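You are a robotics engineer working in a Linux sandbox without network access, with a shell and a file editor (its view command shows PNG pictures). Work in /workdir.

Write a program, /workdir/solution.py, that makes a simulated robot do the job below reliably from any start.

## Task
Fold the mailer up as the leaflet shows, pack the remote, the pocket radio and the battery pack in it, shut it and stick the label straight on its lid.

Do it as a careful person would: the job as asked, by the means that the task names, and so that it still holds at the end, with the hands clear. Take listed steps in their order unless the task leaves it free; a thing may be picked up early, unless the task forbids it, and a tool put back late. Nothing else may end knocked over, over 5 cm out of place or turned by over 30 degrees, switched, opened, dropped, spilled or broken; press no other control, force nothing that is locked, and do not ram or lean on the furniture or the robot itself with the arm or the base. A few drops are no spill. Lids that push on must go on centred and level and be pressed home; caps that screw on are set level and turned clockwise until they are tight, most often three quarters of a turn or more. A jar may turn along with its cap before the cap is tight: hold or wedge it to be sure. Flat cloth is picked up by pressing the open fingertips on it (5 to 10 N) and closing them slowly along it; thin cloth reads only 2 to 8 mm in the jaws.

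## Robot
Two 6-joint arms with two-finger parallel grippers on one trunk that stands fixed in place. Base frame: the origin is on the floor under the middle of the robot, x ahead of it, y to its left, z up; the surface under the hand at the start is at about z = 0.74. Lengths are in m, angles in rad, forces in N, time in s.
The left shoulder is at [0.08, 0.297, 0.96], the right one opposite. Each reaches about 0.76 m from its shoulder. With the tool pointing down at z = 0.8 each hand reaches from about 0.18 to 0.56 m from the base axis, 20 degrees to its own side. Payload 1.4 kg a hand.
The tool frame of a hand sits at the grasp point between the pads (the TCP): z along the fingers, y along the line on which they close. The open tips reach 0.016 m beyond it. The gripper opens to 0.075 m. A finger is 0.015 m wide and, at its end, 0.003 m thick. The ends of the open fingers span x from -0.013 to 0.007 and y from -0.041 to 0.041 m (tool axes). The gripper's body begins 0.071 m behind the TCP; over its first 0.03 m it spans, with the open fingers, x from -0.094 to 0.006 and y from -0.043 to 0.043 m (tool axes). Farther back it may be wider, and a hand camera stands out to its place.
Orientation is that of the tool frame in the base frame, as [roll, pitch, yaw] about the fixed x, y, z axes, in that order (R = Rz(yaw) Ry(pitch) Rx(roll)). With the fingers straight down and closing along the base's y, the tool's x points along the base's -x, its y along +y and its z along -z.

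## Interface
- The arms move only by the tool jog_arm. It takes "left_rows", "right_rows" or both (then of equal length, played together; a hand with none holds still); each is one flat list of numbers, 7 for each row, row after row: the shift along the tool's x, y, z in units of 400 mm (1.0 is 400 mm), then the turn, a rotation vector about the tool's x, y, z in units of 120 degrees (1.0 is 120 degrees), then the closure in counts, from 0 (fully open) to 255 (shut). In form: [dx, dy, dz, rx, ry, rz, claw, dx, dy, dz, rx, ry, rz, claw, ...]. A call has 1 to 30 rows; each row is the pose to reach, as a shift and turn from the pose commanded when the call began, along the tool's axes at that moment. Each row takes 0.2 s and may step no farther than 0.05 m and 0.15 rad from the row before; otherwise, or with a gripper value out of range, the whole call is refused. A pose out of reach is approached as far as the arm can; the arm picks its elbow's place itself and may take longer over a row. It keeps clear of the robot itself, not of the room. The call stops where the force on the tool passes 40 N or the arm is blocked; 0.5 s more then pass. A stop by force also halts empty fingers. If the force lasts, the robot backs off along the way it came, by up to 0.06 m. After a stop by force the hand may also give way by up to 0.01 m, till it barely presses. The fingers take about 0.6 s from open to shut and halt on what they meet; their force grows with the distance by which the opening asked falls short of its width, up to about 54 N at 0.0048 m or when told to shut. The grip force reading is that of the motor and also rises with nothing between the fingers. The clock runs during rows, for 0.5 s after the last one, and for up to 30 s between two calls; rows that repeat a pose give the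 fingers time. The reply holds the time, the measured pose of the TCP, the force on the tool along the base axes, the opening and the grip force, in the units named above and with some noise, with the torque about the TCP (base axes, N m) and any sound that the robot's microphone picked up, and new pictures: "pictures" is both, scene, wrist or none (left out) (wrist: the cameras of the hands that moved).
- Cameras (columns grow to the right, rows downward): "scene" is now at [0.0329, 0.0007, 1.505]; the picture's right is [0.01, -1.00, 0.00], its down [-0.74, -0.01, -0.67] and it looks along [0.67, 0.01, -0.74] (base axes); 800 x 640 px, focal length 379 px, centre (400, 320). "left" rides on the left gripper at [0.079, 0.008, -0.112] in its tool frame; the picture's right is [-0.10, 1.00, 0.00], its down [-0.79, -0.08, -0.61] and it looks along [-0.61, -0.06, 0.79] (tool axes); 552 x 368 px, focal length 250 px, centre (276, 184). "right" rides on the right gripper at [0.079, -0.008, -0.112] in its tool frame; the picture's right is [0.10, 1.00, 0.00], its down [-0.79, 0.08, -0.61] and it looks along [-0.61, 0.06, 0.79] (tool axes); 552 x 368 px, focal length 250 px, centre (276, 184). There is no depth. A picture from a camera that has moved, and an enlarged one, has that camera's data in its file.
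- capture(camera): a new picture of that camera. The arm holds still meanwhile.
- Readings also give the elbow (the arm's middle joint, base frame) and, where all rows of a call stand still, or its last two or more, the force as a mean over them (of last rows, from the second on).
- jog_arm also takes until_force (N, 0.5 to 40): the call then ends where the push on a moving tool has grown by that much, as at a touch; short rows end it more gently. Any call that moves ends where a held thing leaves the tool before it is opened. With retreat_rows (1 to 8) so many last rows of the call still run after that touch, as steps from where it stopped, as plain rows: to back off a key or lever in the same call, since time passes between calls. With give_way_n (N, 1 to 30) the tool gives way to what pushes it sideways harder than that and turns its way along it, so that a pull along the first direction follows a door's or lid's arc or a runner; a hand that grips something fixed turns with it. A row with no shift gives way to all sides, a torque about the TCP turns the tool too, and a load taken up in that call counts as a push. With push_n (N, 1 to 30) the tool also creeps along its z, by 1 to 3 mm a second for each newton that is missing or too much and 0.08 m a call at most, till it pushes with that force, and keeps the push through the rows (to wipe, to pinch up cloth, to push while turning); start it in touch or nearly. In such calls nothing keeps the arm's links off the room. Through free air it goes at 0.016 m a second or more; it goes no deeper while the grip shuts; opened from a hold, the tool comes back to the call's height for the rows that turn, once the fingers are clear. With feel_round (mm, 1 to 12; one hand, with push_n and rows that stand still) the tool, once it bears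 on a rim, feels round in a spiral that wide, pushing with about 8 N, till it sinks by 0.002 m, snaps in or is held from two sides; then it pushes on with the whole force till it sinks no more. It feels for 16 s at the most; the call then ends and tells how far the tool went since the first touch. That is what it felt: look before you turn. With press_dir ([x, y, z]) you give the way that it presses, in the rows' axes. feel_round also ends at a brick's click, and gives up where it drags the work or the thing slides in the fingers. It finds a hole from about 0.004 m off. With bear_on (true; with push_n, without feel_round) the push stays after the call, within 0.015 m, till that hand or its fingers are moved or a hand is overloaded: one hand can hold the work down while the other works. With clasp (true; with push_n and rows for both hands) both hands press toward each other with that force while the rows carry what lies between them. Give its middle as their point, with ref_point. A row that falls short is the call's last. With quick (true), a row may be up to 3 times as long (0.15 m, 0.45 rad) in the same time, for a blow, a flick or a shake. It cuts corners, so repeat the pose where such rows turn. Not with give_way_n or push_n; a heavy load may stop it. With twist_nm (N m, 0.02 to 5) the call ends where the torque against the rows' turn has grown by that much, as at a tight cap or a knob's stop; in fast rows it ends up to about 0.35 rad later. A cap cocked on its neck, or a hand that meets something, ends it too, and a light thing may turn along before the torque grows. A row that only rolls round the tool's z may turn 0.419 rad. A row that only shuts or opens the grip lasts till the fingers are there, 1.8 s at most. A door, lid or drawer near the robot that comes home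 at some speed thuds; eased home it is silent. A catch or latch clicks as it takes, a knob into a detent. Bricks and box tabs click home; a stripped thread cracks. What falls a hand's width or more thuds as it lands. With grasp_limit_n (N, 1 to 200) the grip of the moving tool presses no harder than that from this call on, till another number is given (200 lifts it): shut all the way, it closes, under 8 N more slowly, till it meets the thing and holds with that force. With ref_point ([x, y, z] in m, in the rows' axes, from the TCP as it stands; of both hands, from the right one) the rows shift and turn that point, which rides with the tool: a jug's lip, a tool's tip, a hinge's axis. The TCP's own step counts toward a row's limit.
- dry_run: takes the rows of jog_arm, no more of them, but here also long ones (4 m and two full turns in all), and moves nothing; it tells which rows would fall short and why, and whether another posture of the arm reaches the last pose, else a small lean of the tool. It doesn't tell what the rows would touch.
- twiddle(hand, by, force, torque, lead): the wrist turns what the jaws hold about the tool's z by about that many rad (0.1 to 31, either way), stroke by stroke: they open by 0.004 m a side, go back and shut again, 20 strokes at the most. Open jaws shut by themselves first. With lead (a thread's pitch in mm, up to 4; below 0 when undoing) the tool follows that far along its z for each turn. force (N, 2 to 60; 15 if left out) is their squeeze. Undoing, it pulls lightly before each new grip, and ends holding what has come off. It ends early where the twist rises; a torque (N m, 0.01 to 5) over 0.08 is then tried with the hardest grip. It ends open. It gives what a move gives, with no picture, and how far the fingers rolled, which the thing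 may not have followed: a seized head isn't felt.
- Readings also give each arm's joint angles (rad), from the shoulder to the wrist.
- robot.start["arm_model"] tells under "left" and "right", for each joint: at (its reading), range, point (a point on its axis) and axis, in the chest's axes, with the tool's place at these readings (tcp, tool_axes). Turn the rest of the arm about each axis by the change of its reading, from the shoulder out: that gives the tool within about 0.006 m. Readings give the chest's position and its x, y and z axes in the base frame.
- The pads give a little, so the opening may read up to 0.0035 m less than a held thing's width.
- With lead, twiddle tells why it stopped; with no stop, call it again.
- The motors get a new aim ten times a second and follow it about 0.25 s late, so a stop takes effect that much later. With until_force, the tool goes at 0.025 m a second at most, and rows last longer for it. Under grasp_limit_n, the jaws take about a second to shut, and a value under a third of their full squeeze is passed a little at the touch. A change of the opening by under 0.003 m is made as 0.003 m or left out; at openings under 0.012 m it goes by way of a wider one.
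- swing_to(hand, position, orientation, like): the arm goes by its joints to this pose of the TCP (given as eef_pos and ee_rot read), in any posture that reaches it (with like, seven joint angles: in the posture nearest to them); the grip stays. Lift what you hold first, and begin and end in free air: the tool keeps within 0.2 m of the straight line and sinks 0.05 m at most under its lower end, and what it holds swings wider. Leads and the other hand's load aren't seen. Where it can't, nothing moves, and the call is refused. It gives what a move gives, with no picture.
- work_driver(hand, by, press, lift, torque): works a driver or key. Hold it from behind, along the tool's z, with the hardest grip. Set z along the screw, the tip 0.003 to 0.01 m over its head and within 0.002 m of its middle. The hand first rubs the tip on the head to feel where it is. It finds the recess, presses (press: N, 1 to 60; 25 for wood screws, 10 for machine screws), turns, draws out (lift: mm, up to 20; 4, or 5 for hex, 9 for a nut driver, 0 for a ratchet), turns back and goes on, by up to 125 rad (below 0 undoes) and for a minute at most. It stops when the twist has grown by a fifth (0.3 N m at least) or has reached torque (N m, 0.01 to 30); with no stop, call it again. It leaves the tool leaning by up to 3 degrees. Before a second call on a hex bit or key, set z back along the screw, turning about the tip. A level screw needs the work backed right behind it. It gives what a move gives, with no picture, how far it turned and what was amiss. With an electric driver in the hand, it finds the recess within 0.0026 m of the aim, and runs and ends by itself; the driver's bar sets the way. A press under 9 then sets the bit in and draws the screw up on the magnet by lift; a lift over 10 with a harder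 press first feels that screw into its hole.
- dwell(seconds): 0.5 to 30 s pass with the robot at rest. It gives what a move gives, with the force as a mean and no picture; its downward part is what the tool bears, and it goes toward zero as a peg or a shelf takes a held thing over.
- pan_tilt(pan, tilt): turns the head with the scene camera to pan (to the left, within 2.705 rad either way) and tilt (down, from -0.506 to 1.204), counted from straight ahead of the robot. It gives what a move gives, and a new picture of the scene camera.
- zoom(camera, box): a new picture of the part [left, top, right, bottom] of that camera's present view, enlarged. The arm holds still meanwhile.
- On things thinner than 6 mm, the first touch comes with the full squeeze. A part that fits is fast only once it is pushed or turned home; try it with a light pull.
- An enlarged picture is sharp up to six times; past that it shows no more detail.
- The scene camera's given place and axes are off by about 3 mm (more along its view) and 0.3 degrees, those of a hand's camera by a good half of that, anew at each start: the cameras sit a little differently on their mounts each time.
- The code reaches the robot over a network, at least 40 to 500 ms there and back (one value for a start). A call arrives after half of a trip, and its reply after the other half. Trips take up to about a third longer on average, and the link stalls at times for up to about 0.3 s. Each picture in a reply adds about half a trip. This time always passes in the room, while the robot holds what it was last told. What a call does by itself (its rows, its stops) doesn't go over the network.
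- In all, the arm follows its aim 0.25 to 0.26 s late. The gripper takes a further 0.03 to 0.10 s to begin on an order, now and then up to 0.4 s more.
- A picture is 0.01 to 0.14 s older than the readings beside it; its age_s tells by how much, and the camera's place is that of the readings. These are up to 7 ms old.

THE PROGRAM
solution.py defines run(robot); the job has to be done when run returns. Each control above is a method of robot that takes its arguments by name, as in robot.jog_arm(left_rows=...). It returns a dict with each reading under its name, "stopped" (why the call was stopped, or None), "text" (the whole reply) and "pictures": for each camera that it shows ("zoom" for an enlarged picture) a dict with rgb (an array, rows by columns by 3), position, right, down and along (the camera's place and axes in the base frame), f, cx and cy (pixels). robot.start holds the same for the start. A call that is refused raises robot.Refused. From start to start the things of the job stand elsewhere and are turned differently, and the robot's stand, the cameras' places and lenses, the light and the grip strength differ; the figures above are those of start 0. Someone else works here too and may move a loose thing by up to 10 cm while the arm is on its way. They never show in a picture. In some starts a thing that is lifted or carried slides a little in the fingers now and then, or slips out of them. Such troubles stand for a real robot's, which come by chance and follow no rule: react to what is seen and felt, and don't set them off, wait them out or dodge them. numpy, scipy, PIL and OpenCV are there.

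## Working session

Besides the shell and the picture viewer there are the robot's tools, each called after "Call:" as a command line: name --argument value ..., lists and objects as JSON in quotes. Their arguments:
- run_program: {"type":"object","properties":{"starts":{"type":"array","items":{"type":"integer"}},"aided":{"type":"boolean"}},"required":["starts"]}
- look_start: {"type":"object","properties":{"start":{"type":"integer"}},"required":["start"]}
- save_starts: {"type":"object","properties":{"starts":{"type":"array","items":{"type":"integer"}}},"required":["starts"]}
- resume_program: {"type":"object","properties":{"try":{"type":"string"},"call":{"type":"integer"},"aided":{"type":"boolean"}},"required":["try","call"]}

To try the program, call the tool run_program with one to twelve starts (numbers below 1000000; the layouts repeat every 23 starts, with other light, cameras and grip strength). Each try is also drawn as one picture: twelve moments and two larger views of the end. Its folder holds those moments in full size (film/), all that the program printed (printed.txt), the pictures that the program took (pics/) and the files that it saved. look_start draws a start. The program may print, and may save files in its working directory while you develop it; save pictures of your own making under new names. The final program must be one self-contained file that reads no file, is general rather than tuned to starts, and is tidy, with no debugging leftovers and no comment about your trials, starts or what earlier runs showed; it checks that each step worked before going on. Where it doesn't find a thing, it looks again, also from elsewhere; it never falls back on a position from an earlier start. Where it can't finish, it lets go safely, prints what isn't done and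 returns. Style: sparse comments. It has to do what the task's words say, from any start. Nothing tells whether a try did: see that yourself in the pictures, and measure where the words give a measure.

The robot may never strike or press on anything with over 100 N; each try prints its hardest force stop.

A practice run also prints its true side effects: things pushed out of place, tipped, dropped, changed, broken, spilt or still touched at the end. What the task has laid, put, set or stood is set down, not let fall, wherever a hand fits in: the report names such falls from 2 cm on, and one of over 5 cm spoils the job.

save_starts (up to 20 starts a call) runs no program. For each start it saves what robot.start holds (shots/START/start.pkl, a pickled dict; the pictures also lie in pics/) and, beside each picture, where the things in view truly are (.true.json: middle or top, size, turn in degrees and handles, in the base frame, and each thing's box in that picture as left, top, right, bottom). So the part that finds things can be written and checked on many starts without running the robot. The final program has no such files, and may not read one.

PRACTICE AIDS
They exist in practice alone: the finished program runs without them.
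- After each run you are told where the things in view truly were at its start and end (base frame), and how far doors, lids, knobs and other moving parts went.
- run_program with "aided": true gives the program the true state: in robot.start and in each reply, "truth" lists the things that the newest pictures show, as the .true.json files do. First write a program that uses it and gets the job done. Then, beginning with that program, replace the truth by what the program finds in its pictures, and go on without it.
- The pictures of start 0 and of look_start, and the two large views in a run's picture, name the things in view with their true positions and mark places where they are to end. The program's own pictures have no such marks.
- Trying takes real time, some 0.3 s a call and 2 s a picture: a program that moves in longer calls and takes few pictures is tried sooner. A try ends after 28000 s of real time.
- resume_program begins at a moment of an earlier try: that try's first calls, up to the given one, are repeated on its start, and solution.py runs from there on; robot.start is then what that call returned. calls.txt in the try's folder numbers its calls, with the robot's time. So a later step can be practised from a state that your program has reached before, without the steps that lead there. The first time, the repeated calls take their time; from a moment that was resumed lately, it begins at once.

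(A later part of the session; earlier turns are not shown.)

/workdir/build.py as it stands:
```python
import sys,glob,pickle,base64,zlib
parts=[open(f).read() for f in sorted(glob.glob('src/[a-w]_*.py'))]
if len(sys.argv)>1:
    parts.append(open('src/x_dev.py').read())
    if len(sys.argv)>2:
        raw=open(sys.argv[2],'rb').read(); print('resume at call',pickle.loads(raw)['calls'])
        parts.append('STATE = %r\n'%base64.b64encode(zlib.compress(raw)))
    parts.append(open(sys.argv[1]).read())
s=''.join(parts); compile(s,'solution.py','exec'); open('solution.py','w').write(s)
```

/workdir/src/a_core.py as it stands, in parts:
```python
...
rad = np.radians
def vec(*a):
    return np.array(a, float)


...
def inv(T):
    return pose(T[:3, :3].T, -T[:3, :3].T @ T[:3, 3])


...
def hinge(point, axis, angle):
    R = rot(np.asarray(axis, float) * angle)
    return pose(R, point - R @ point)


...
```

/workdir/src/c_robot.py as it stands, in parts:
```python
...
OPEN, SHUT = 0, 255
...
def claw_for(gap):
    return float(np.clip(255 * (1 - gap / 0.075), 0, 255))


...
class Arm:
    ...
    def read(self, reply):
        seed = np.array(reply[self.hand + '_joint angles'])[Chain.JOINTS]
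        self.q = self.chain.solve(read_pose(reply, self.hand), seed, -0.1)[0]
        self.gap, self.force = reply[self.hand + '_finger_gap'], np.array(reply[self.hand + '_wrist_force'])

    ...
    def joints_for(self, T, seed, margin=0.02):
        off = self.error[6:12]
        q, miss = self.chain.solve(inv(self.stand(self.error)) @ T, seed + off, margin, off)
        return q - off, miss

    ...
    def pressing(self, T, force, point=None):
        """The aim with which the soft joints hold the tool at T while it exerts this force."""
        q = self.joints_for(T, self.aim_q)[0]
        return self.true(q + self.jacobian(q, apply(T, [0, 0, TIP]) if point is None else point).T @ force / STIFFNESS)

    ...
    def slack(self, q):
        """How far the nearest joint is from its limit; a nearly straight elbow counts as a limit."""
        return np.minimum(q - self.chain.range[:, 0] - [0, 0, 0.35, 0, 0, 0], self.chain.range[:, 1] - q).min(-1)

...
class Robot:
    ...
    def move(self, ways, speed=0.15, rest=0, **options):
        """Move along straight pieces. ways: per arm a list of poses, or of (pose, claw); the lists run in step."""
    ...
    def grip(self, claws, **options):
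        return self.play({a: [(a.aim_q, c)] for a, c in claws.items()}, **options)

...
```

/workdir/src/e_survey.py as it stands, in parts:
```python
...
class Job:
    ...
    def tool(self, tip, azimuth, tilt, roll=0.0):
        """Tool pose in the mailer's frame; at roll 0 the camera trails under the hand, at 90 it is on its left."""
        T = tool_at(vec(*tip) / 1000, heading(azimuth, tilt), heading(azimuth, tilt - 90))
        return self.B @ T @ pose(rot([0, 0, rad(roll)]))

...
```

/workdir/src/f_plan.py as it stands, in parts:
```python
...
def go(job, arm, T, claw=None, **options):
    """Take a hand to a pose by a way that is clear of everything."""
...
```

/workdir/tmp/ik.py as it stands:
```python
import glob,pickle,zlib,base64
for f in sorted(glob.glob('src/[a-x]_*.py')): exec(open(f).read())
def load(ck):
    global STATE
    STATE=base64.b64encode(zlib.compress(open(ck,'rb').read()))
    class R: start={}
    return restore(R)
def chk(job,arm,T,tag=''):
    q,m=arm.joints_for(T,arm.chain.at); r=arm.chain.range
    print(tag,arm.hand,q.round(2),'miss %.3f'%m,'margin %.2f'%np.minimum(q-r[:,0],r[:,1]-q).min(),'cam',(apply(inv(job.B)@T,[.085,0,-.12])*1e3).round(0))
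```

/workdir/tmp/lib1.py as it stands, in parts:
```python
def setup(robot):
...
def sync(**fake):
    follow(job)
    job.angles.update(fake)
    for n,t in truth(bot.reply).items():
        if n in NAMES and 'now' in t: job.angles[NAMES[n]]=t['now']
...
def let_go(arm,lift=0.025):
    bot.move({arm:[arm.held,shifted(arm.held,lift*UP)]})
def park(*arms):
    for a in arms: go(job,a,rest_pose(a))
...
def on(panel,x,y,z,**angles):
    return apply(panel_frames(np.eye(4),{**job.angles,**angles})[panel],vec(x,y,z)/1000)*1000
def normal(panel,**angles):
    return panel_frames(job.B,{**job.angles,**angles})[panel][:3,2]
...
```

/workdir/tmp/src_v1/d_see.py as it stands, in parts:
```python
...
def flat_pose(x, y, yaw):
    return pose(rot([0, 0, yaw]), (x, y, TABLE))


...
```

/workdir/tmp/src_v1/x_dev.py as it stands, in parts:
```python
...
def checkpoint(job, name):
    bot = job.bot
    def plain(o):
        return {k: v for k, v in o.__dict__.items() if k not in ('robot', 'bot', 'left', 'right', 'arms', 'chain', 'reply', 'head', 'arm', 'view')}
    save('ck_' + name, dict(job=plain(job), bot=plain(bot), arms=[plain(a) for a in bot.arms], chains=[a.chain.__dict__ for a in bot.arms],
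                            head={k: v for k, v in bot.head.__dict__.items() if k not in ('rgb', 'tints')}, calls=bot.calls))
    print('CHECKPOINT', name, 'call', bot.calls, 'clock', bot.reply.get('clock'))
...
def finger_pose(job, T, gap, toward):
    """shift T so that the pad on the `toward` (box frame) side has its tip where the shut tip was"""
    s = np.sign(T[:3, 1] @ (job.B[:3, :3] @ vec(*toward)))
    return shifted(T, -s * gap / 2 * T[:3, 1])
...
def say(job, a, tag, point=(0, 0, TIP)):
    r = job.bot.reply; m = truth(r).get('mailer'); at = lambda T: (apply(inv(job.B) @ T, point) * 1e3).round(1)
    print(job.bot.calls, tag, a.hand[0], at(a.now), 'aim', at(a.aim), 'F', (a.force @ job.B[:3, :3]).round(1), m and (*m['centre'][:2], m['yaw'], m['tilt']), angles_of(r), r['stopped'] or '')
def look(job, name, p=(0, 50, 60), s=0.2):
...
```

Call:
resume_program --try "runs/024_start5" --call 124 --aided true

```text
start 5: the program ran to its end; ended at 304 s after 34 calls; force stops 0; side effects: parcel is still touched; parcel front is still touched; picture: runs/025_start5/film.png
truly, at the start (base frame, m): mailer middle [0.365, -0.052, 0.741], turned -82.0 degrees; remote middle [0.586, 0.256, 0.748], turned 99.0 degrees; mailer inside top [0.369, -0.051, 0.743], turned -82.0 degrees; pocket radio middle [0.322, 0.414, 0.749], turned 83.0 degrees; battery pack middle [0.488, 0.218, 0.748], turned -44.0 degrees; label middle [0.594, -0.294, 0.815], turned -107.0 degrees; mailer front wall middle [0.27, -0.065, 0.741], turned to 0.0 degrees (shut 90.0, open 0.0); mailer right front ear middle [0.289, -0.192, 0.741], turned to -0.0 degrees (shut 90.0, open 0.0); mailer right outer wall middle [0.384, -0.186, 0.741], turned to 0.0 degrees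 (shut 90.0, open 0.0); mailer back wall middle [0.461, -0.038, 0.741], turned to -0.0 degrees (shut 90.0, open 0.0); mailer right wall top middle [0.389, -0.222, 0.741], turned to 0.0 degrees (shut 90.0, open 0.0); mailer left front ear middle [0.253, 0.062, 0.741], turned to -0.0 degrees (shut 90.0, open 0.0); mailer left outer wall middle [0.346, 0.083, 0.741], turned to 0.0 degrees (shut 90.0, open 0.0); mailer right back ear middle [0.477, -0.166, 0.741], turned to 0.0 degrees (shut 90.0, open 0.0); mailer right inner wall middle [0.394, -0.257, 0.741], turned to 0.0 degrees (shut 90.0, open 0.0); mailer left wall top middle [0.341, 0.119, 0.741], turned to 0.0 degrees (shut 90.0, open 0.0)
truly, at the end (base frame, m): mailer middle [0.366, -0.051, 0.742], turned -76.0 degrees; remote middle [0.586, 0.256, 0.748], turned 99.0 degrees; battery pack middle [0.488, 0.218, 0.748], turned -44.0 degrees; label middle [0.594, -0.293, 0.815], turned -107.0 degrees; mailer front wall middle [0.302, -0.066, 0.774], turned to 88.0 degrees (shut 90.0, open 0.0); mailer left front ear middle [0.272, 0.059, 0.773], turned to -0.1 degrees (shut 90.0, open 0.0); mailer left outer wall middle [0.334, 0.081, 0.742], turned to 0.8 degrees (shut 90.0, open 0.0); mailer left wall top middle [0.325, 0.116, 0.742], turned to 1.2 degrees (shut 90.0, open 0.0); mailer back wall middle [0.445, -0.032, 0.769], turned to 57.3 degrees (shut 90.0, open 0.0); mailer left back ear middle [0.414, 0.093, 0.768], turned to -0.8 degrees (shut 90.0, open 0.0); mailer right front ear middle [0.355, -0.164, 0.774], turned to 75.7 degrees (shut 90.0, open 0.0); mailer left inner wall middle [0.317, 0.15, 0.744], turned to 1.0 degrees (shut 90.0, open 0.0); mailer right outer wall middle [0.397, -0.182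, 0.752], turned to 17.9 degrees (shut 90.0, open 0.0); mailer right back ear middle [0.447, -0.143, 0.783], turned to 72.8 degrees (shut 90.0, open 0.0); mailer left lid wing middle [0.462, 0.091, 0.854], turned to 17.7 degrees (shut 90.0, open 0.0); mailer lid middle [0.495, -0.02, 0.849], turned to 0.0 degrees (shut 90.0, open 0.0)
truly, parts that move: mailer front wall turns from 90 (shut) to 0 (open) degrees: 0 at the start, 0 to 89.4 on the way, 88 at the end; mailer right front ear turns from 90 (shut) to 0 (open) degrees: -0 at the start, -0 to 143.9 on the way, 75.7 at the end; mailer right outer wall turns from 90 (shut) to 0 (open) degrees: 0 at the start, 0 to 30.8 on the way, 17.9 at the end; mailer back wall turns from 90 (shut) to 0 (open) degrees: -0 at the start, -0 to 67.7 on the way, 57.3 at the end; mailer right wall top turns from 90 (shut) to 0 (open) degrees: 0 at the start, -0.3 to 46.6 on the way, 19 at the end; mailer left front ear turns from 90 (shut) to 0 (open) degrees: -0 at the start, -0.1 to -0 on the way, -0.1 at the end; mailer left outer wall turns from 90 (shut) to 0 (open) degrees: 0 at the start, 0 to 2 on the way, 0.8 at the end; mailer right back ear turns from 90 (shut) to 0 (open) degrees: 0 at the start, -0.8 to 140.8 on the way, 72.8 at the end
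R': 72.5, 'back': 57.2, 'outerR': 21.6, 'topL': 1.2, 'topR': 19.0}
145 roll 96 70 r [44.3 -3.5 78.3] aim [43.9 -4.  77.3] F [ 0.5 -2.5 -0.5] (0.365, -0.051, -76.0, 0) {'front': 87.9, 'fearR': 77.7, 'bearR': 72.5, 'outerL': 0.8, 'back': 57.2, 'outerR': 21.6, 'topL': 1.2, 'topR': 19.0} 
146 roll 92 92 r [50.9 -4.  61.8] aim [51.3 -4.3 61.3] F [ 2.6 -5.   0. ] (0.365, -0.051, -76.0, 0) {'front': 87.9, 'fearR': 77.7, 'bearR': 72.5, 'outerR': 21.6, 'outerL': 0.8, 'back': 57.2, 'topR': 19.0, 'topL': 1.2} 
147 LOOK 4 roll 92 {'front': 87.9, 'fearR': 77.7, 'bearR': 72.5, 'outerR': 21.6, 'outerL': 0.8, 'back': 57.2, 'topR': 19.0, 'topL': 1.2}
CHECKPOINT flat call 147 clock None
148 open r [88.4 -5.  56.1] aim [87.5 -3.6 56.8] F [ 0.   2.2 -0.5] (0.365, -0.051, -76.0, 0) {'fearR': 77.7, 'front': 87.9, 'bearR': 72.5, 'outerR': 21.6, 'topR': 19.0, 'outerL': 0.8, 'back': 57.2, 'topL': 1.2} 
149 down 120 r [101.9  -5.3  42. ] aim [102.   -4.   42.4] F [-0.6 -0.2  1.3] (0.365, -0.051, -76.0, 0) {'fearR': 77.8, 'front': 87.9, 'outerR': 21.6, 'bearR': 72.5, 'topR': 19.0, 'outerL': 0.8, 'back': 57.2, 'topL': 1.2} 
150 down 135 r [113.9  -5.3  32. ] aim [112.4  -3.8  32.3] F [ 0.3 -0.4 -0.1] (0.365, -0.051, -76.0, 0) {'fearR': 77.8, 'outerR': 21.6, 'front': 87.9, 'topR': 19.0, 'bearR': 72.5, 'outerL': 0.8, 'topL': 1.2, 'back': 57.2} 
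151 down 150 r [125.6  -4.4  24.6] aim [124.3  -3.3  24.6] F [-0.6  2.8  0.4] (0.365, -0.051, -76.0, 0) {'outerR': 21.3, 'fearR': 77.7, 'topR': 19.0, 'front': 87.9, 'bearR': 72.5, 'outerL': 0.8, 'topL': 1.2, 'back': 57.2} 
152 LOOK 5 down {'outerR': 21.2, 'fearR': 77.7, 'topR': 19.0, 'front': 87.9, 'bearR': 72.5, 'outerL': 0.8, 'topL': 1.2, 'back': 57.2}
CHECKPOINT straddle call 152 clock None
153 squeezed 0.0008 r [101.2  -1.8  13. ] aim [100.  -0.  14.] F [ 1.6 -2.3  0.8] (0.366, -0.051, -76.0, 0) {'outerR': 20.8, 'fearR': 77.5, 'front': 88.0, 'bearR': 90.4, 'topR': 19.0, 'outerL': 0.8, 'back': 57.3, 'topL': 1.2} 
154 LOOK 6 squeezed {'outerR': 20.8, 'fearR': 77.5, 'front': 88.0, 'bearR': 90.4, 'topR': 19.0, 'outerL': 0.8, 'back': 57.3, 'topL': 1.2}
155 opened r [99.8 -1.1 11.9] aim [100.  -0.  14.] F [-0.4  0.1  0.7] (0.366, -0.051, -76.0, 0) {'outerR': 17.9, 'fearR': 75.6, 'front': 88.0, 'bearR': 73.0, 'topR': 19.0, 'outerL': 0.8, 'back': 57.3, 'topL': 1.2} 
158 LOOK 7 end {'front': 88.0, 'outerL': 0.8, 'topL': 1.2, 'back': 57.3, 'bearL': -0.8, 'fearR': 75.7, 'innerL': 1.0, 'outerR': 17.9, 'bearR': 72.8}
CHECKPOINT sideR call 158 clock None
```

```bash
cd /workdir && head -18 runs/025_start5/printed.txt | cut -c1-290
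```

```text
128 clamped 0.027 l [-44.2 -65.1  10.9] aim [-45. -64.  10.] F [ 3.6  1.1 -1.6] (0.375, -0.052, -78.0, 0) {'bearR': 72.7, 'front': 65.3, 'fearR': 74.0, 'topL': 1.0, 'back': 57.2} 
129 pressed l [-51.7 -60.6   3.9] aim [-97.  -81.3 -33.9] F [-1.6 -1.4 16.8] (0.366, -0.05, -76.0, 0) {'bearR': 72.5, 'front': 88.5, 'fearR': 73.9, 'topL': 0.9, 'back': 56.9} 
130 LOOK 0 clamp {'bearR': 72.5, 'front': 88.5, 'fearR': 73.9, 'topL': 0.9}
132 tilted l [-48.1 -65.9  19.7] aim [-43.3 -67.3  23.1] F [ 5.   2.2 -3.9] (0.364, -0.05, -76.0, 5) {'front': 86.6, 'outerL': 2.0, 'topL': 1.2, 'back': 57.0, 'bearL': -0.8, 'fearR': 73.9, 'innerL': 1.0} 
133 LOOK 1 tilt {'front': 86.4, 'outerL': 2.0, 'topL': 1.2, 'back': 57.0, 'bearL': -0.8, 'fearR': 73.9, 'innerL': 1.0}
134 under r [231.8  -0.9   6.3] aim [225.  -0.   6.] F [ 6.8  3.4 -1.1] (0.364, -0.05, -76.0, 5) {'front': 86.4, 'outerL': 2.0, 'topL': 1.2, 'fearR': 73.9, 'back': 57.0, 'bearR': 72.5, 'bearL': -0.8} 
135 down l [-49.  -65.6   4.1] aim [-94.2 -83.8 -33.9] F [-4.7  0.5 17.2] (0.365, -0.05, -76.0, 0) {'innerR': 1.4, 'front': 89.4, 'topR': 1.7, 'outerL': 0.8, 'outerR': 3.7, 'topL': 1.2, 'fearR': 73.9, 'bearR': 72.5, 'back': 57.2} 
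136 arc 15 r [225.    0.5  34.7] aim [213.5   1.7  38.9] F [ 7.2  6.2 -3.3] (0.365, -0.05, -76.0, 0) {'innerR': 8.1, 'front': 89.3, 'topR': 8.8, 'outerL': 0.8, 'outerR': 9.6, 'topL': 1.2, 'fearR': 73.9, 'bearR': 72.5, 'back': 57.2} 
137 arc 35 r [200.3   0.3  69.2] aim [194.1   1.   76.8] F [ 5.7  7.9 -4.6] (0.365, -0.05, -76.0, 0) {'innerR': 14.2, 'front': 88.3, 'topR': 28.0, 'outerR': 15.7, 'outerL': 0.8, 'fearR': 74.4, 'bearR': 72.5, 'topL': 1.2, 'back': 57.2} 
138 arc 60 r [162.8   0.5  99.1] aim [154.7  -0.1 111.3] F [ 1.5 -2.6 -1.6] (0.365, -0.05, -76.0, 0) {'innerR': 11.7, 'front': 87.1, 'topR': 46.6, 'outerR': 30.8, 'outerL': 0.8, 'bearR': 72.5, 'fearR': 80.1, 'topL': 1.2} 
CHECKPOINT o60 call 138 clock 279.8
139 roll 80 0 r [107.5  -1.9 127.9] aim [107.1  -1.6 128.6] F [ 1.6  4.6 -1.3] (0.365, -0.05, -76.0, 0) {'front': 87.8, 'outerL': 0.8, 'fearR': 77.6, 'bearR': 72.5, 'topR': 19.0, 'outerR': 21.8, 'topL': 1.2} 
140 roll 95 5 r [ 72.3  -2.9 126.9] aim [ 73.1  -2.6 126. ] F [0.4 3.  0.3] (0.365, -0.05, -76.0, 0) {'front': 87.8, 'outerL': 0.8, 'fearR': 77.6, 'bearR': 72.5, 'topL': 1.2, 'outerR': 21.7, 'topR': 19.0} 
141 LOOK 2 roll 5 {'front': 87.8, 'outerL': 0.8, 'fearR': 77.6, 'bearR': 72.5, 'topL': 1.2, 'outerR': 21.7, 'topR': 19.0}
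142 roll 98 25 r [ 53.4  -3.6 114.9] aim [ 53.9  -3.2 113.6] F [0.1 0.1 0.1] (0.365, -0.05, -76.0, 0) {'front': 87.8, 'outerL': 0.8, 'fearR': 77.6, 'bearR': 72.5, 'topL': 1.2, 'outerR': 21.6, 'back': 57.2, 'topR': 19.0} 
143 roll 98 45 r [45.1 -3.3 98.5] aim [44.9 -3.6 98. ] F [ 0.5 -4.1  0.5] (0.365, -0.05, -76.0, 0) {'front': 87.8, 'fearR': 77.6, 'outerL': 0.8, 'bearR': 72.5, 'back': 57.2, 'outerR': 21.6, 'topL': 1.2, 'topR': 19.0} 
144 LOOK 3 roll 45 {'front': 87.8, 'fearR': 77.6, 'outerL': 0.8, 'bearR': 72.5, 'back': 57.2, 'outerR': 21.6, 'topL': 1.2, 'topR': 19.0}
145 roll 96 70 r [44.3 -3.5 78.3] aim [43.9 -4.  77.3] F [ 0.5 -2.5 -0.5] (0.365, -0.051, -76.0, 0) {'front': 87.9, 'fearR': 77.7, 'bearR': 72.5, 'outerL': 0.8, 'back': 57.2, 'outerR': 21.6, 'topL': 1.2, 'topR': 19.0} 
```

View /workdir/runs/025_start5/sheet.png

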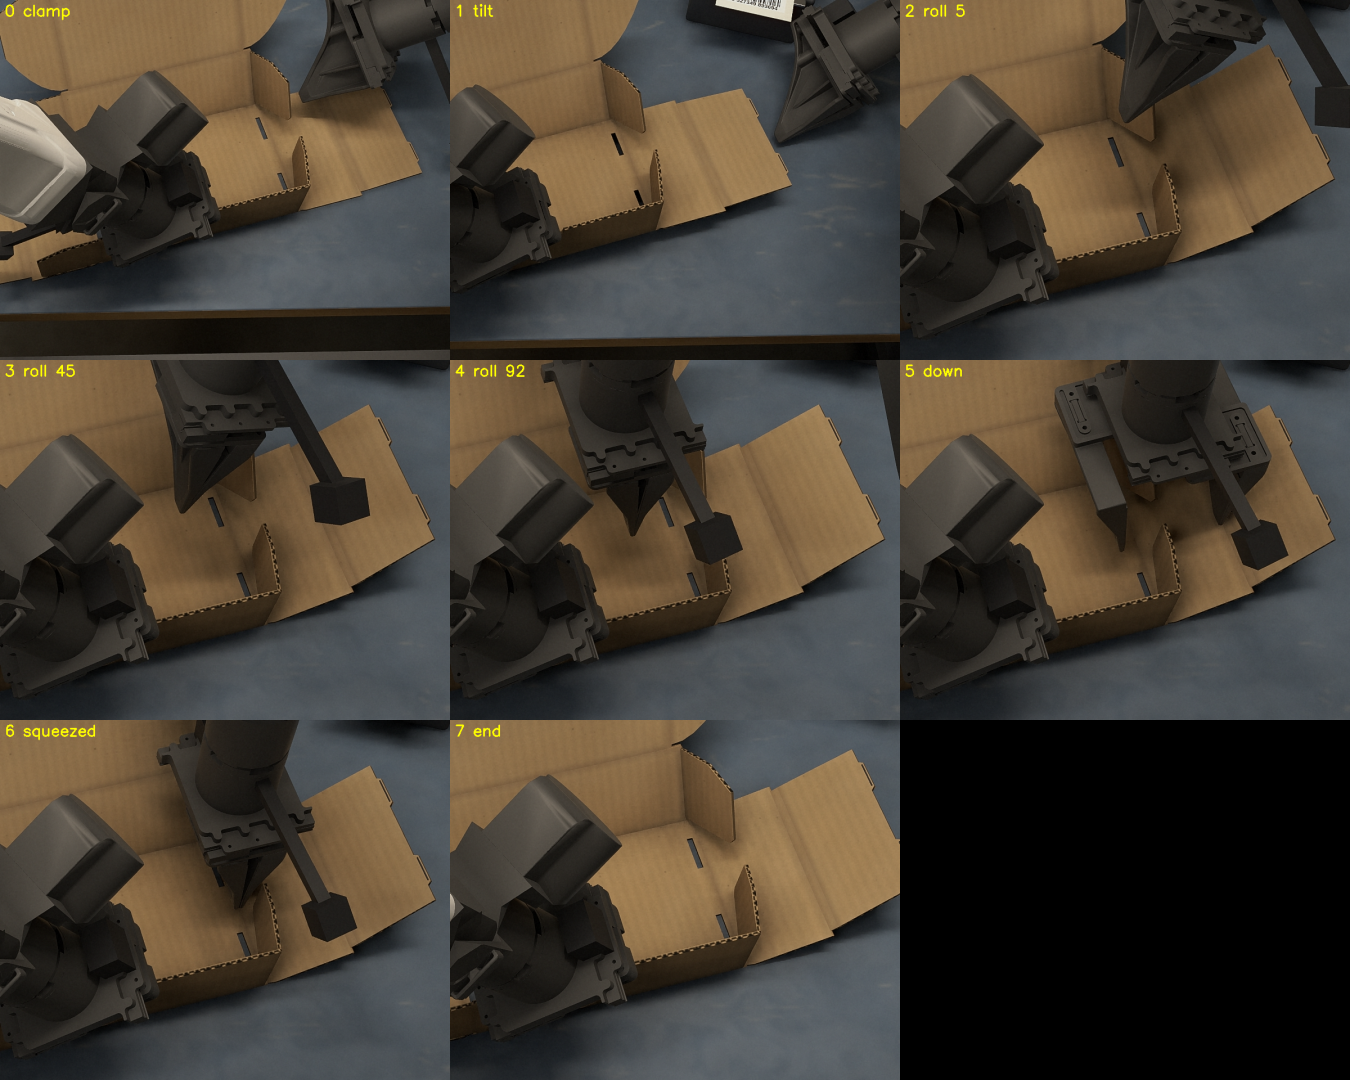

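```bash
cd /workdir && cat > tmp/e24b.py <<'EOF'
def clamp(arm,x=20,wall=62):
    s=1 if arm is R else -1
    C=lambda dy,z: job.tool((s*x,-64+dy,z),180*(s>0),30,0)
    dy=-33*np.cos(rad(wall))
    go(job,arm,C(dy,80),OPEN)
    bot.move({arm:[C(dy,14),(C(dy,11),claw_for(0.045))]}); 
    bot.move({arm:(C(0,10),SHUT)},speed=0.02,rest=6,grasp_limit_n=35); say(job,arm,f'clamped {arm.gap}')
    arm.held=C(0,6)
    bot.move({arm:arm.pressing(arm.held,W(0,0,-15))},speed=0.1); say(job,arm,'pressed')
def run(robot):
    setup(robot); s=1; arm=R; S='R'
    let_go(L); sync()
    clamp(L); sync(front=90)
    def tip(o,f,r,tilt,gap=0):
        ang=dict(outerR=o,topR=f/2,innerR=f/2)
        T=job.tool(on('innerR',168+r,0,-3,**ang) if r>0 else on('outerR',168+r,0,-3,**ang),180,tilt,90)
        return finger_pose(job,T,gap,(-1,0,0))
    U=lambda x,z: job.tool((x,0,z),180,58,90)
    go(job,arm,U(260,16),SHUT)
    tilted=job.B@hinge(vec(-0.238,0,0),vec(0,-1,0),rad(7))@inv(job.B)@L.held
    bot.move({L:[L.held,tilted]}); say(job,L,'tilted')
    bot.move({arm:[U(245,10),U(210,10)]},speed=0.08); say(job,arm,'under')
    bot.move({L:[L.held,L.pressing(L.held,W(0,0,-15))]},speed=0.1); say(job,L,'down'); sync()
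    checkpoint(job,'under')
    for x in (185,165,148):
        bot.move({arm:arm.pressing(U(x,10),W(-3,0,3))},speed=0.08); say(job,arm,f'plough {x}')
    look(job,'plough',(130,0,30),0.14)
    for a in (25,45,70,90):
        bot.move({arm:[arm.pressing(tip(k,0,-18,58-k/4),6*normal('outerR',outerR=k)) for k in (a-8,a)]},speed=0.1); say(job,arm,f'arc {a}')
    look(job,'up',(100,0,50),0.12)
    checkpoint(job,'o90')
    for o,f,r,t,g in ((90,5,15,35,0),(90,10,40,32,0),(90,35,42,22,0),(90,55,42,12,0.02),(90,75,42,3,0.06),(90,95,42,0,0.07),(90,120,42,0,0.06),(90,140,42,0,0.042)):
        ang=dict(outerR=o,topR=f/2,innerR=f/2)
        bot.move({arm:(arm.pressing(tip(o,f,r,t,g),5*normal('innerR',**ang)*min(1,(150-f)/40)),claw_for(g))},speed=0.05); say(job,arm,f'roll {o} {f}')
        if f in (35,75,120): look(job,f'roll {f}',(80,0,50),0.12)
    checkpoint(job,'straddle')
    bot.move({arm:(job.tool((100,0,22),180,0,90),SHUT)},speed=0.02,rest=7,grasp_limit_n=40); say(job,arm,f'squeezed {arm.gap}')
    look(job,'squeezed',(80,0,50),0.12)
    bot.grip({arm:claw_for(0.04)}); say(job,arm,'opened')
    bot.move({arm:job.tool((100,0,100),180,0,90)}); sync()
    park(R); look(job,'end',(60,0,30),0.12)
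    checkpoint(job,'sideR')
EOF
cat tmp/lib1.py tmp/e24b.py > tmp/e24.py && python3 build.py tmp/e24.py runs/024_start5/ck_earsR.pkl && time python3 tmp/fake.py | cut -c1-200 | grep -v "None {}"
```

```text
resume at call 124
sim time 10.1Traceback (most recent call last):
  File "/workdir/tmp/fake.py", line 52, in <module>
    try: G['run'](f)
         ~~~~~~~~^^^
  File "<string>", line 1045, in run
  File "<string>", line 799, in go
  File "<string>", line 489, in note_miss
Trouble: a pose is out of the right arm's reach (-1, 0.016)

real	0m0.641s
user	0m0.698s
sys	0m0.080s
```

```bash
cd /workdir && cat > tmp/t12.py <<'EOF'
exec(open('tmp/ik.py').read())
job=load('runs/024_start5/ck_earsR.pkl'); R=job.right
for B in (job.B,flat_pose(0.385,0,-np.pi/2),flat_pose(0.385,0.08,-np.pi/2),flat_pose(0.385,-0.08,-np.pi/2)):
    job.B=B; print('B',B[:2,3])
    for az in (180,165,150,135):
        row=[]
        for tilt in (45,52,58,65):
            for roll in (90,-90):
                T=np.array([job.tool((x,0,10),az,tilt,roll) for x in (255,200,148)])
                q,m=R.joints_for(T,R.chain.at)
                row.append('%5.2f'%(R.slack(q).min() if m.max()<.001 else -m.max()))
            row.append('|')
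        print(az,*row)
EOF
python3 tmp/t12.py
```

```text
B [ 0.3649 -0.0531]
180  0.32 -0.13 |  0.16 -0.10 | -0.01 -0.08 | -0.10 -0.05 |
165  0.63 -0.20 |  0.52 -0.18 |  0.40 -0.16 |  0.22 -0.14 |
150  0.79 -0.24 |  0.67 -0.26 |  0.57 -0.28 |  0.45 -0.30 |
135  0.70 -0.16 |  0.66 -0.16 |  0.58 -0.17 |  0.45 -0.18 |
B [0.385 0.   ]
180  0.79 -0.24 |  0.67 -0.22 |  0.56 -0.21 |  0.44 -0.19 |
165  0.79 -0.22 |  0.67 -0.23 |  0.57 -0.25 |  0.45 -0.28 |
150  0.63 -0.13 |  0.58 -0.14 |  0.55 -0.14 |  0.46 -0.14 |
135  0.45 -0.04 |  0.40 -0.04 |  0.29 -0.04 | -0.01 -0.18 |
B [0.385 0.08 ]
180  0.79 -0.31 |  0.67 -0.31 |  0.57 -0.31 |  0.44 -0.32 |
165  0.82 -0.13 |  0.69 -0.14 |  0.59 -0.14 |  0.46 -0.14 |
150  0.63 -0.05 |  0.58 -0.05 |  0.52 -0.04 |  0.24 -0.06 |
135  0.45  0.15 |  0.40  0.16 |  0.23 -0.05 | -0.02 -0.19 |
B [ 0.385 -0.08 ]
180  0.56 -0.16 |  0.43 -0.14 |  0.30 -0.11 |  0.12 -0.08 |
165  0.80 -0.29 |  0.67 -0.31 |  0.57 -0.34 |  0.44 -0.36 |
150  0.71 -0.21 |  0.68 -0.23 |  0.57 -0.25 |  0.45 -0.27 |
135  0.50 -0.13 |  0.45 -0.13 |  0.43 -0.14 |  0.35 -0.14 |
```

```bash
cd /workdir && sed -i 's/\*\*ang),180,tilt,90)/**ang),180-tilt\/4,tilt,90)/; s/job.tool((x,0,z),180,58,90)/job.tool((x,0,z),165.5,58,90)/' tmp/e24b.py && cat tmp/lib1.py tmp/e24b.py > tmp/e24.py && python3 build.py tmp/e24.py runs/024_start5/ck_earsR.pkl && time python3 tmp/fake.py | cut -c1-200 | grep -v "None {}"
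```

```text
resume at call 124
CHECKPOINT under call 133 clock 19.1
137 LOOK 0 plough {}
142 LOOK 1 up {}
CHECKPOINT o90 call 142 clock 28.299999999999997
146 LOOK 2 roll 35 {}
149 LOOK 3 roll 75 {}
152 LOOK 4 roll 120 {}
CHECKPOINT straddle call 153 clock 40.199999999999996
155 LOOK 5 squeezed {}
159 LOOK 6 end {}
CHECKPOINT sideR call 159 clock 49.79999999999999
sim time 49.79999999999999
real	0m1.586s
user	0m1.577s
sys	0m0.196s
```

Call:
resume_program --try "runs/024_start5" --call 124 --aided true

```text
start 5: the program ran to its end; ended at 307 s after 35 calls; force stops 0; side effects: parcel front is still touched; picture: runs/026_start5/film.png
truly, at the start (base frame, m): mailer middle [0.365, -0.052, 0.741], turned -82.0 degrees; remote middle [0.586, 0.256, 0.748], turned 99.0 degrees; mailer inside top [0.369, -0.051, 0.743], turned -82.0 degrees; pocket radio middle [0.322, 0.414, 0.749], turned 83.0 degrees; battery pack middle [0.488, 0.218, 0.748], turned -44.0 degrees; label middle [0.594, -0.294, 0.815], turned -107.0 degrees; mailer front wall middle [0.27, -0.065, 0.741], turned to 0.0 degrees (shut 90.0, open 0.0); mailer right front ear middle [0.289, -0.192, 0.741], turned to -0.0 degrees (shut 90.0, open 0.0); mailer right outer wall middle [0.384, -0.186, 0.741], turned to 0.0 degrees (shut 90.0, open 0.0); mailer back wall middle [0.461, -0.038, 0.741], turned to -0.0 degrees (shut 90.0, open 0.0); mailer right wall top middle [0.389, -0.222, 0.741], turned to 0.0 degrees (shut 90.0, open 0.0); mailer left front ear middle [0.253, 0.062, 0.741], turned to -0.0 degrees (shut 90.0, open 0.0); mailer left outer wall middle [0.346, 0.083, 0.741], turned to 0.0 degrees (shut 90.0, open 0.0); mailer right back ear middle [0.477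, -0.166, 0.741], turned to 0.0 degrees (shut 90.0, open 0.0); mailer right inner wall middle [0.394, -0.257, 0.741], turned to 0.0 degrees (shut 90.0, open 0.0); mailer left wall top middle [0.341, 0.119, 0.741], turned to 0.0 degrees (shut 90.0, open 0.0)
truly, at the end (base frame, m): mailer middle [0.367, -0.052, 0.742], turned -76.0 degrees; remote middle [0.586, 0.256, 0.748], turned 99.0 degrees; mailer inside top [0.371, -0.051, 0.743], turned -76.0 degrees; label middle [0.594, -0.294, 0.815], turned -107.0 degrees; mailer front wall middle [0.304, -0.068, 0.774], turned to 88.2 degrees (shut 90.0, open 0.0); mailer left front ear middle [0.272, 0.057, 0.773], turned to -0.1 degrees (shut 90.0, open 0.0); mailer left outer wall middle [0.334, 0.08, 0.742], turned to 0.7 degrees (shut 90.0, open 0.0); mailer right front ear middle [0.357, -0.16, 0.774], turned to 85.6 degrees (shut 90.0, open 0.0); mailer back wall middle [0.444, -0.033, 0.77], turned to 62.0 degrees (shut 90.0, open 0.0); mailer left wall top middle [0.325, 0.114, 0.742], turned to 1.2 degrees (shut 90.0, open 0.0); mailer right outer wall middle [0.398, -0.172, 0.767], turned to 50.5 degrees (shut 90.0, open 0.0); mailer left back ear middle [0.412, 0.092, 0.769], turned to -0.7 degrees (shut 90.0, open 0.0); mailer right back ear middle [0.446, -0.144, 0.782], turned to 72.8 degrees (shut 90.0, open 0.0); mailer right wall top middle [0.403, -0.194, 0.795], turned to 15.3 degrees (shut 90.0, open 0.0); mailer right inner wall middle [0.401, -0.186, 0.828], turned to 41.7 degrees (shut 90.0, open 0.0); mailer left inner wall middle [0.316, 0.149, 0.744], turned to 1.2 degrees (shut 90.0, open 0.0)
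truly, parts that move: mailer front wall turns from 90 (shut) to 0 (open) degrees: 0 at the start, 0 to 89.4 on the way, 88.2 at the end; mailer right front ear turns from 90 (shut) to 0 (open) degrees: -0 at the start, -0 to 90.1 on the way, 85.6 at the end; mailer right outer wall turns from 90 (shut) to 0 (open) degrees: 0 at the start, 0 to 90.4 on the way, 50.5 at the end; mailer back wall turns from 90 (shut) to 0 (open) degrees: -0 at the start, -0 to 62 on the way, 62 at the end; mailer right wall top turns from 90 (shut) to 0 (open) degrees: 0 at the start, -0.3 to 34.8 on the way, 15.3 at the end; mailer left front ear turns from 90 (shut) to 0 (open) degrees: -0 at the start, -0.1 to -0 on the way, -0.1 at the end; mailer left outer wall turns from 90 (shut) to 0 (open) degrees: 0 at the start, 0 to 2 on the way, 0.7 at the end; mailer right back ear turns from 90 (shut) to 0 (open) degrees: 0 at the start, 0 to 98.3 on the way, 72.8 at the end
nnerR': 14.8, 'front': 88.1, 'topR': 23.8, 'outerR': 90.4, 'fearR': 90.1, 'bearR': 93.7, 'outerL': 0.7, 'back': 57.2, 'topL': 1.2}
147 roll 90 55 r [73.  -2.7 95. ] aim [73.3 -4.3 87.9] F [ 1.4 -0.1  3.7] (0.367, -0.052, -76.0, 0) {'innerR': 21.2, 'front': 88.1, 'topR': 34.8, 'outerR': 90.4, 'fearR': 90.0, 'bearR': 96.5, 'outerL': 0.7, 'back': 57.6, 'topL': 1.2} 
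148 roll 90 75 r [85.  -2.4 84.8] aim [91.4 -4.1 74.5] F [ 1.5 -6.2  4.4] (0.367, -0.052, -76.0, 0) {'innerR': 38.0, 'front': 88.1, 'topR': 33.2, 'outerR': 90.4, 'fearR': 90.0, 'bearR': 97.9, 'outerL': 0.7, 'back': 58.6, 'topL': 1.2} 
149 LOOK 3 roll 75 {'innerR': 38.0, 'front': 88.1, 'topR': 33.2, 'outerR': 90.4, 'fearR': 90.0, 'bearR': 97.9, 'outerL': 0.7, 'back': 58.7, 'topL': 1.2}
150 roll 90 95 r [90.3 -2.  79. ] aim [101.   -4.3  62.4] F [-1.2 -0.2 10.1] (0.367, -0.052, -76.0, 0) {'innerR': 57.9, 'front': 88.1, 'topR': 22.2, 'outerR': 90.4, 'fearR': 90.0, 'bearR': 97.2, 'outerL': 0.7, 'back': 59.0, 'topL': 1.2} 
151 roll 90 120 r [86.2 -1.7 74.3] aim [105.   -3.6  49.4] F [ 0.1 -1.7 12.1] (0.367, -0.052, -76.0, 0) {'innerR': 70.2, 'front': 88.1, 'topR': 15.4, 'outerR': 90.4, 'fearR': 90.0, 'bearR': 96.8, 'outerL': 0.7, 'back': 59.6, 'topL': 1.2} 
152 LOOK 4 roll 120 {'innerR': 70.3, 'front': 88.1, 'topR': 15.5, 'outerR': 90.4, 'fearR': 90.0, 'bearR': 96.8, 'outerL': 0.7, 'back': 59.7, 'topL': 1.2}
153 roll 90 140 r [82.7 -1.5 71.2] aim [97.  -1.1 43. ] F [-1.  -0.2 13.2] (0.367, -0.052, -76.0, 0) {'innerR': 74.3, 'topR': 15.7, 'front': 88.1, 'outerR': 90.4, 'fearR': 90.0, 'bearR': 97.1, 'outerL': 0.7, 'back': 60.7, 'topL': 1.2} 
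CHECKPOINT straddle call 153 clock 297.5
154 squeezed 0.0 r [95.3  0.5 71.1] aim [100.  -0.  22.] F [ 0.4 -2.1 24.8] (0.367, -0.052, -76.0, 0) {'topR': 27.0, 'front': 88.1, 'innerR': 61.1, 'outerR': 89.9, 'fearR': 89.6, 'bearR': 98.2, 'outerL': 0.7, 'back': 61.6, 'topL': 1.2} 
155 LOOK 5 squeezed {'topR': 27.0, 'front': 88.1, 'innerR': 61.1, 'outerR': 89.9, 'fearR': 89.6, 'bearR': 98.3, 'outerL': 0.7, 'back': 61.6, 'topL': 1.2}
156 opened r [95.8  1.1 68.2] aim [100.  -0.  22.] F [ 1.3 -1.  22.8] (0.367, -0.052, -76.0, 0) {'topR': 13.1, 'front': 88.1, 'innerR': 81.8, 'outerR': 89.8, 'fearR': 89.6, 'bearR': 95.9, 'outerL': 0.7, 'back': 61.9, 'topL': 1.2} 
159 LOOK 6 end {'front': 88.2, 'outerL': 0.7, 'fearR': 85.6, 'back': 62.0, 'topL': 1.2, 'outerR': 50.5, 'bearL': -0.7, 'bearR': 72.8, 'topR': 15.3, 'innerR': 41.7, 'innerL': 1.2}
CHECKPOINT sideR call 159 clock None
```

```bash
cd /workdir && head -22 runs/026_start5/printed.txt | cut -c1-290
```

```text
128 clamped 0.0022 l [-16.8 -62.6  12.4] aim [-20. -64.  10.] F [-0.9 -1.1  1.2] (0.366, -0.056, -77.0, 0) {'front': 89.3, 'bearR': 72.5, 'fearR': 73.9, 'back': 56.8, 'topL': 1.0, 'bearL': -0.8} 
129 pressed l [-20.  -60.   10.3] aim [-74.3 -81.  -38. ] F [-4.9 -3.1 21.6] (0.366, -0.056, -77.0, 0) {'front': 89.3, 'bearR': 72.5, 'fearR': 73.9, 'back': 56.9, 'topL': 1.0, 'bearL': -0.8} 
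131 tilted l [-26.5 -66.9  30.1] aim [-24.  -66.7  32.3] F [ 0.5  0.6 -4. ] (0.362, -0.05, -77.0, 6) {'front': 86.9, 'outerL': 2.0, 'fearR': 73.9, 'back': 56.9, 'topL': 1.7, 'bearL': -0.8, 'bearR': 72.5, 'innerL': 1.4} 
132 under r [210.5  -2.    9.3] aim [210.  -0.  10.] F [ 2.3  2.  -1.3] (0.362, -0.05, -77.0, 6) {'front': 86.8, 'outerL': 2.0, 'fearR': 73.9, 'bearR': 72.5, 'back': 56.9, 'topL': 1.7, 'bearL': -0.8, 'innerL': 1.4} 
133 down l [-23.1 -64.6  10.5] aim [-76.  -83.7 -38. ] F [-3.8 -0.  20.4] (0.366, -0.053, -77.0, 0) {'innerR': 5.1, 'front': 89.4, 'topR': 5.6, 'outerR': 8.2, 'fearR': 73.9, 'outerL': 0.7, 'bearR': 72.5, 'back': 57.1, 'topL': 1.2, 'bearL': -0.8, 'innerL': 1.3} 
CHECKPOINT under call 133 clock 277.5
134 plough 185 r [182.2   3.7  24.6] aim [173.3   1.9  24.4] F [ 7.1  2.4 -3.3] (0.366, -0.053, -76.0, 0) {'innerR': 14.1, 'front': 89.1, 'topR': 19.9, 'outerR': 12.0, 'fearR': 74.0, 'bearR': 72.5, 'outerL': 0.7, 'back': 57.1, 'topL': 1.2, 'bearL': -0.8} 
135 plough 165 r [169.5   6.6  21.1] aim [153.4   1.6  24.7] F [13.1  2.6 -3.7] (0.366, -0.052, -76.0, 0) {'topR': 20.3, 'innerR': 13.3, 'front': 88.3, 'outerR': 16.1, 'fearR': 74.6, 'bearR': 72.5, 'outerL': 0.7, 'back': 57.1, 'topL': 1.2, 'bearL': -0.8} 
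136 plough 148 r [155.2  10.1  18.8] aim [136.5   1.3  24.9] F [ 9.1  1.5 -1.6] (0.366, -0.052, -76.0, 0) {'topR': 19.0, 'front': 86.9, 'innerR': 10.6, 'outerR': 23.1, 'fearR': 75.8, 'bearR': 72.5, 'outerL': 0.7, 'back': 57.1, 'topL': 1.2, 'bearL': -0.8} 
137 LOOK 0 plough {'topR': 18.9, 'front': 86.9, 'innerR': 10.6, 'outerR': 23.2, 'fearR': 75.9, 'bearR': 72.5, 'outerL': 0.7, 'back': 57.1, 'topL': 1.2, 'bearL': -0.8}
138 arc 25 r [143.1   9.4  36.4] aim [133.2   4.5  39.9] F [ 3.8 -2.2  0.3] (0.367, -0.052, -76.0, 0) {'topR': 8.3, 'front': 87.7, 'outerR': 43.4, 'innerR': 3.9, 'fearR': 84.0, 'bearR': 72.5, 'outerL': 0.7, 'back': 57.1, 'topL': 1.2, 'bearL': -0.8} 
139 arc 45 r [128.3   6.   45.8] aim [120.1   1.3  52. ] F [ 0.4 -3.7  0.1] (0.367, -0.052, -76.0, 0) {'topR': 7.0, 'front': 88.0, 'outerR': 63.1, 'innerR': 2.8, 'fearR': 86.9, 'bearR': 72.9, 'outerL': 0.7, 'back': 57.1, 'topL': 1.2, 'bearL': -0.8} 
140 arc 70 r [108.8   2.8  54.3] aim [100.7  -2.3  59.3] F [ 3.6  4.9 -2.7] (0.367, -0.052, -76.0, 0) {'topR': 7.0, 'front': 88.0, 'outerR': 86.5, 'innerR': 2.8, 'fearR': 89.2, 'bearR': 87.5, 'outerL': 0.7, 'back': 57.1, 'topL': 1.2, 'bearL': -0.8} 
141 arc 90 r [103.6   2.6  54.3] aim [85.3 -4.4 57.9] F [ 5.6 -5.5  1.8] (0.367, -0.052, -76.0, 0) {'topR': 7.0, 'front': 88.1, 'outerR': 90.4, 'innerR': 2.8, 'fearR': 90.0, 'bearR': 91.0, 'outerL': 0.7, 'back': 57.1, 'topL': 1.2, 'bearL': -0.8} 
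142 LOOK 1 up {'topR': 7.0, 'front': 88.1, 'outerR': 90.4, 'innerR': 2.8, 'fearR': 90.0, 'bearR': 91.0, 'outerL': 0.7, 'back': 57.1, 'topL': 1.2, 'bearL': -0.8}
CHECKPOINT o90 call 142 clock None
143 roll 90 5 r [101.7   0.1  81.8] aim [88.5 -3.8 88.3] F [ 2.5 -0.1 -1.2] (0.367, -0.052, -76.0, 0) {'innerR': 2.8, 'topR': 9.4, 'front': 88.1, 'outerR': 90.4, 'fearR': 90.0, 'bearR': 91.4, 'outerL': 0.7, 'back': 57.2, 'topL': 1.2} 
144 roll 90 10 r [ 86.9  -2.7 111.5] aim [ 83.2  -3.8 111.8] F [ 1.4 -1.3 -2. ] (0.367, -0.052, -76.0, 0) {'innerR': 8.4, 'front': 88.1, 'topR': 14.3, 'outerR': 90.4, 'fearR': 90.0, 'bearR': 92.1, 'outerL': 0.7, 'back': 57.2, 'topL': 1.2} 
145 roll 90 35 r [ 75.5  -2.5 104.9] aim [ 70.2  -4.1 102.6] F [ 3.1 -0.8  0.9] (0.367, -0.052, -76.0, 0) {'innerR': 14.8, 'front': 88.1, 'topR': 23.8, 'outerR': 90.4, 'fearR': 90.1, 'bearR': 93.7, 'outerL': 0.7, 'back': 57.2, 'topL': 1.2} 
146 LOOK 2 roll 35 {'innerR': 14.8, 'front': 88.1, 'topR': 23.8, 'outerR': 90.4, 'fearR': 90.1, 'bearR': 93.7, 'outerL': 0.7, 'back': 57.2, 'topL': 1.2}
147 roll 90 55 r [73.  -2.7 95. ] aim [73.3 -4.3 87.9] F [ 1.4 -0.1  3.7] (0.367, -0.052, -76.0, 0) {'innerR': 21.2, 'front': 88.1, 'topR': 34.8, 'outerR': 90.4, 'fearR': 90.0, 'bearR': 96.5, 'outerL': 0.7, 'back': 57.6, 'topL': 1.2} 
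148 roll 90 75 r [85.  -2.4 84.8] aim [91.4 -4.1 74.5] F [ 1.5 -6.2  4.4] (0.367, -0.052, -76.0, 0) {'innerR': 38.0, 'front': 88.1, 'topR': 33.2, 'outerR': 90.4, 'fearR': 90.0, 'bearR': 97.9, 'outerL': 0.7, 'back': 58.6, 'topL': 1.2} 
```

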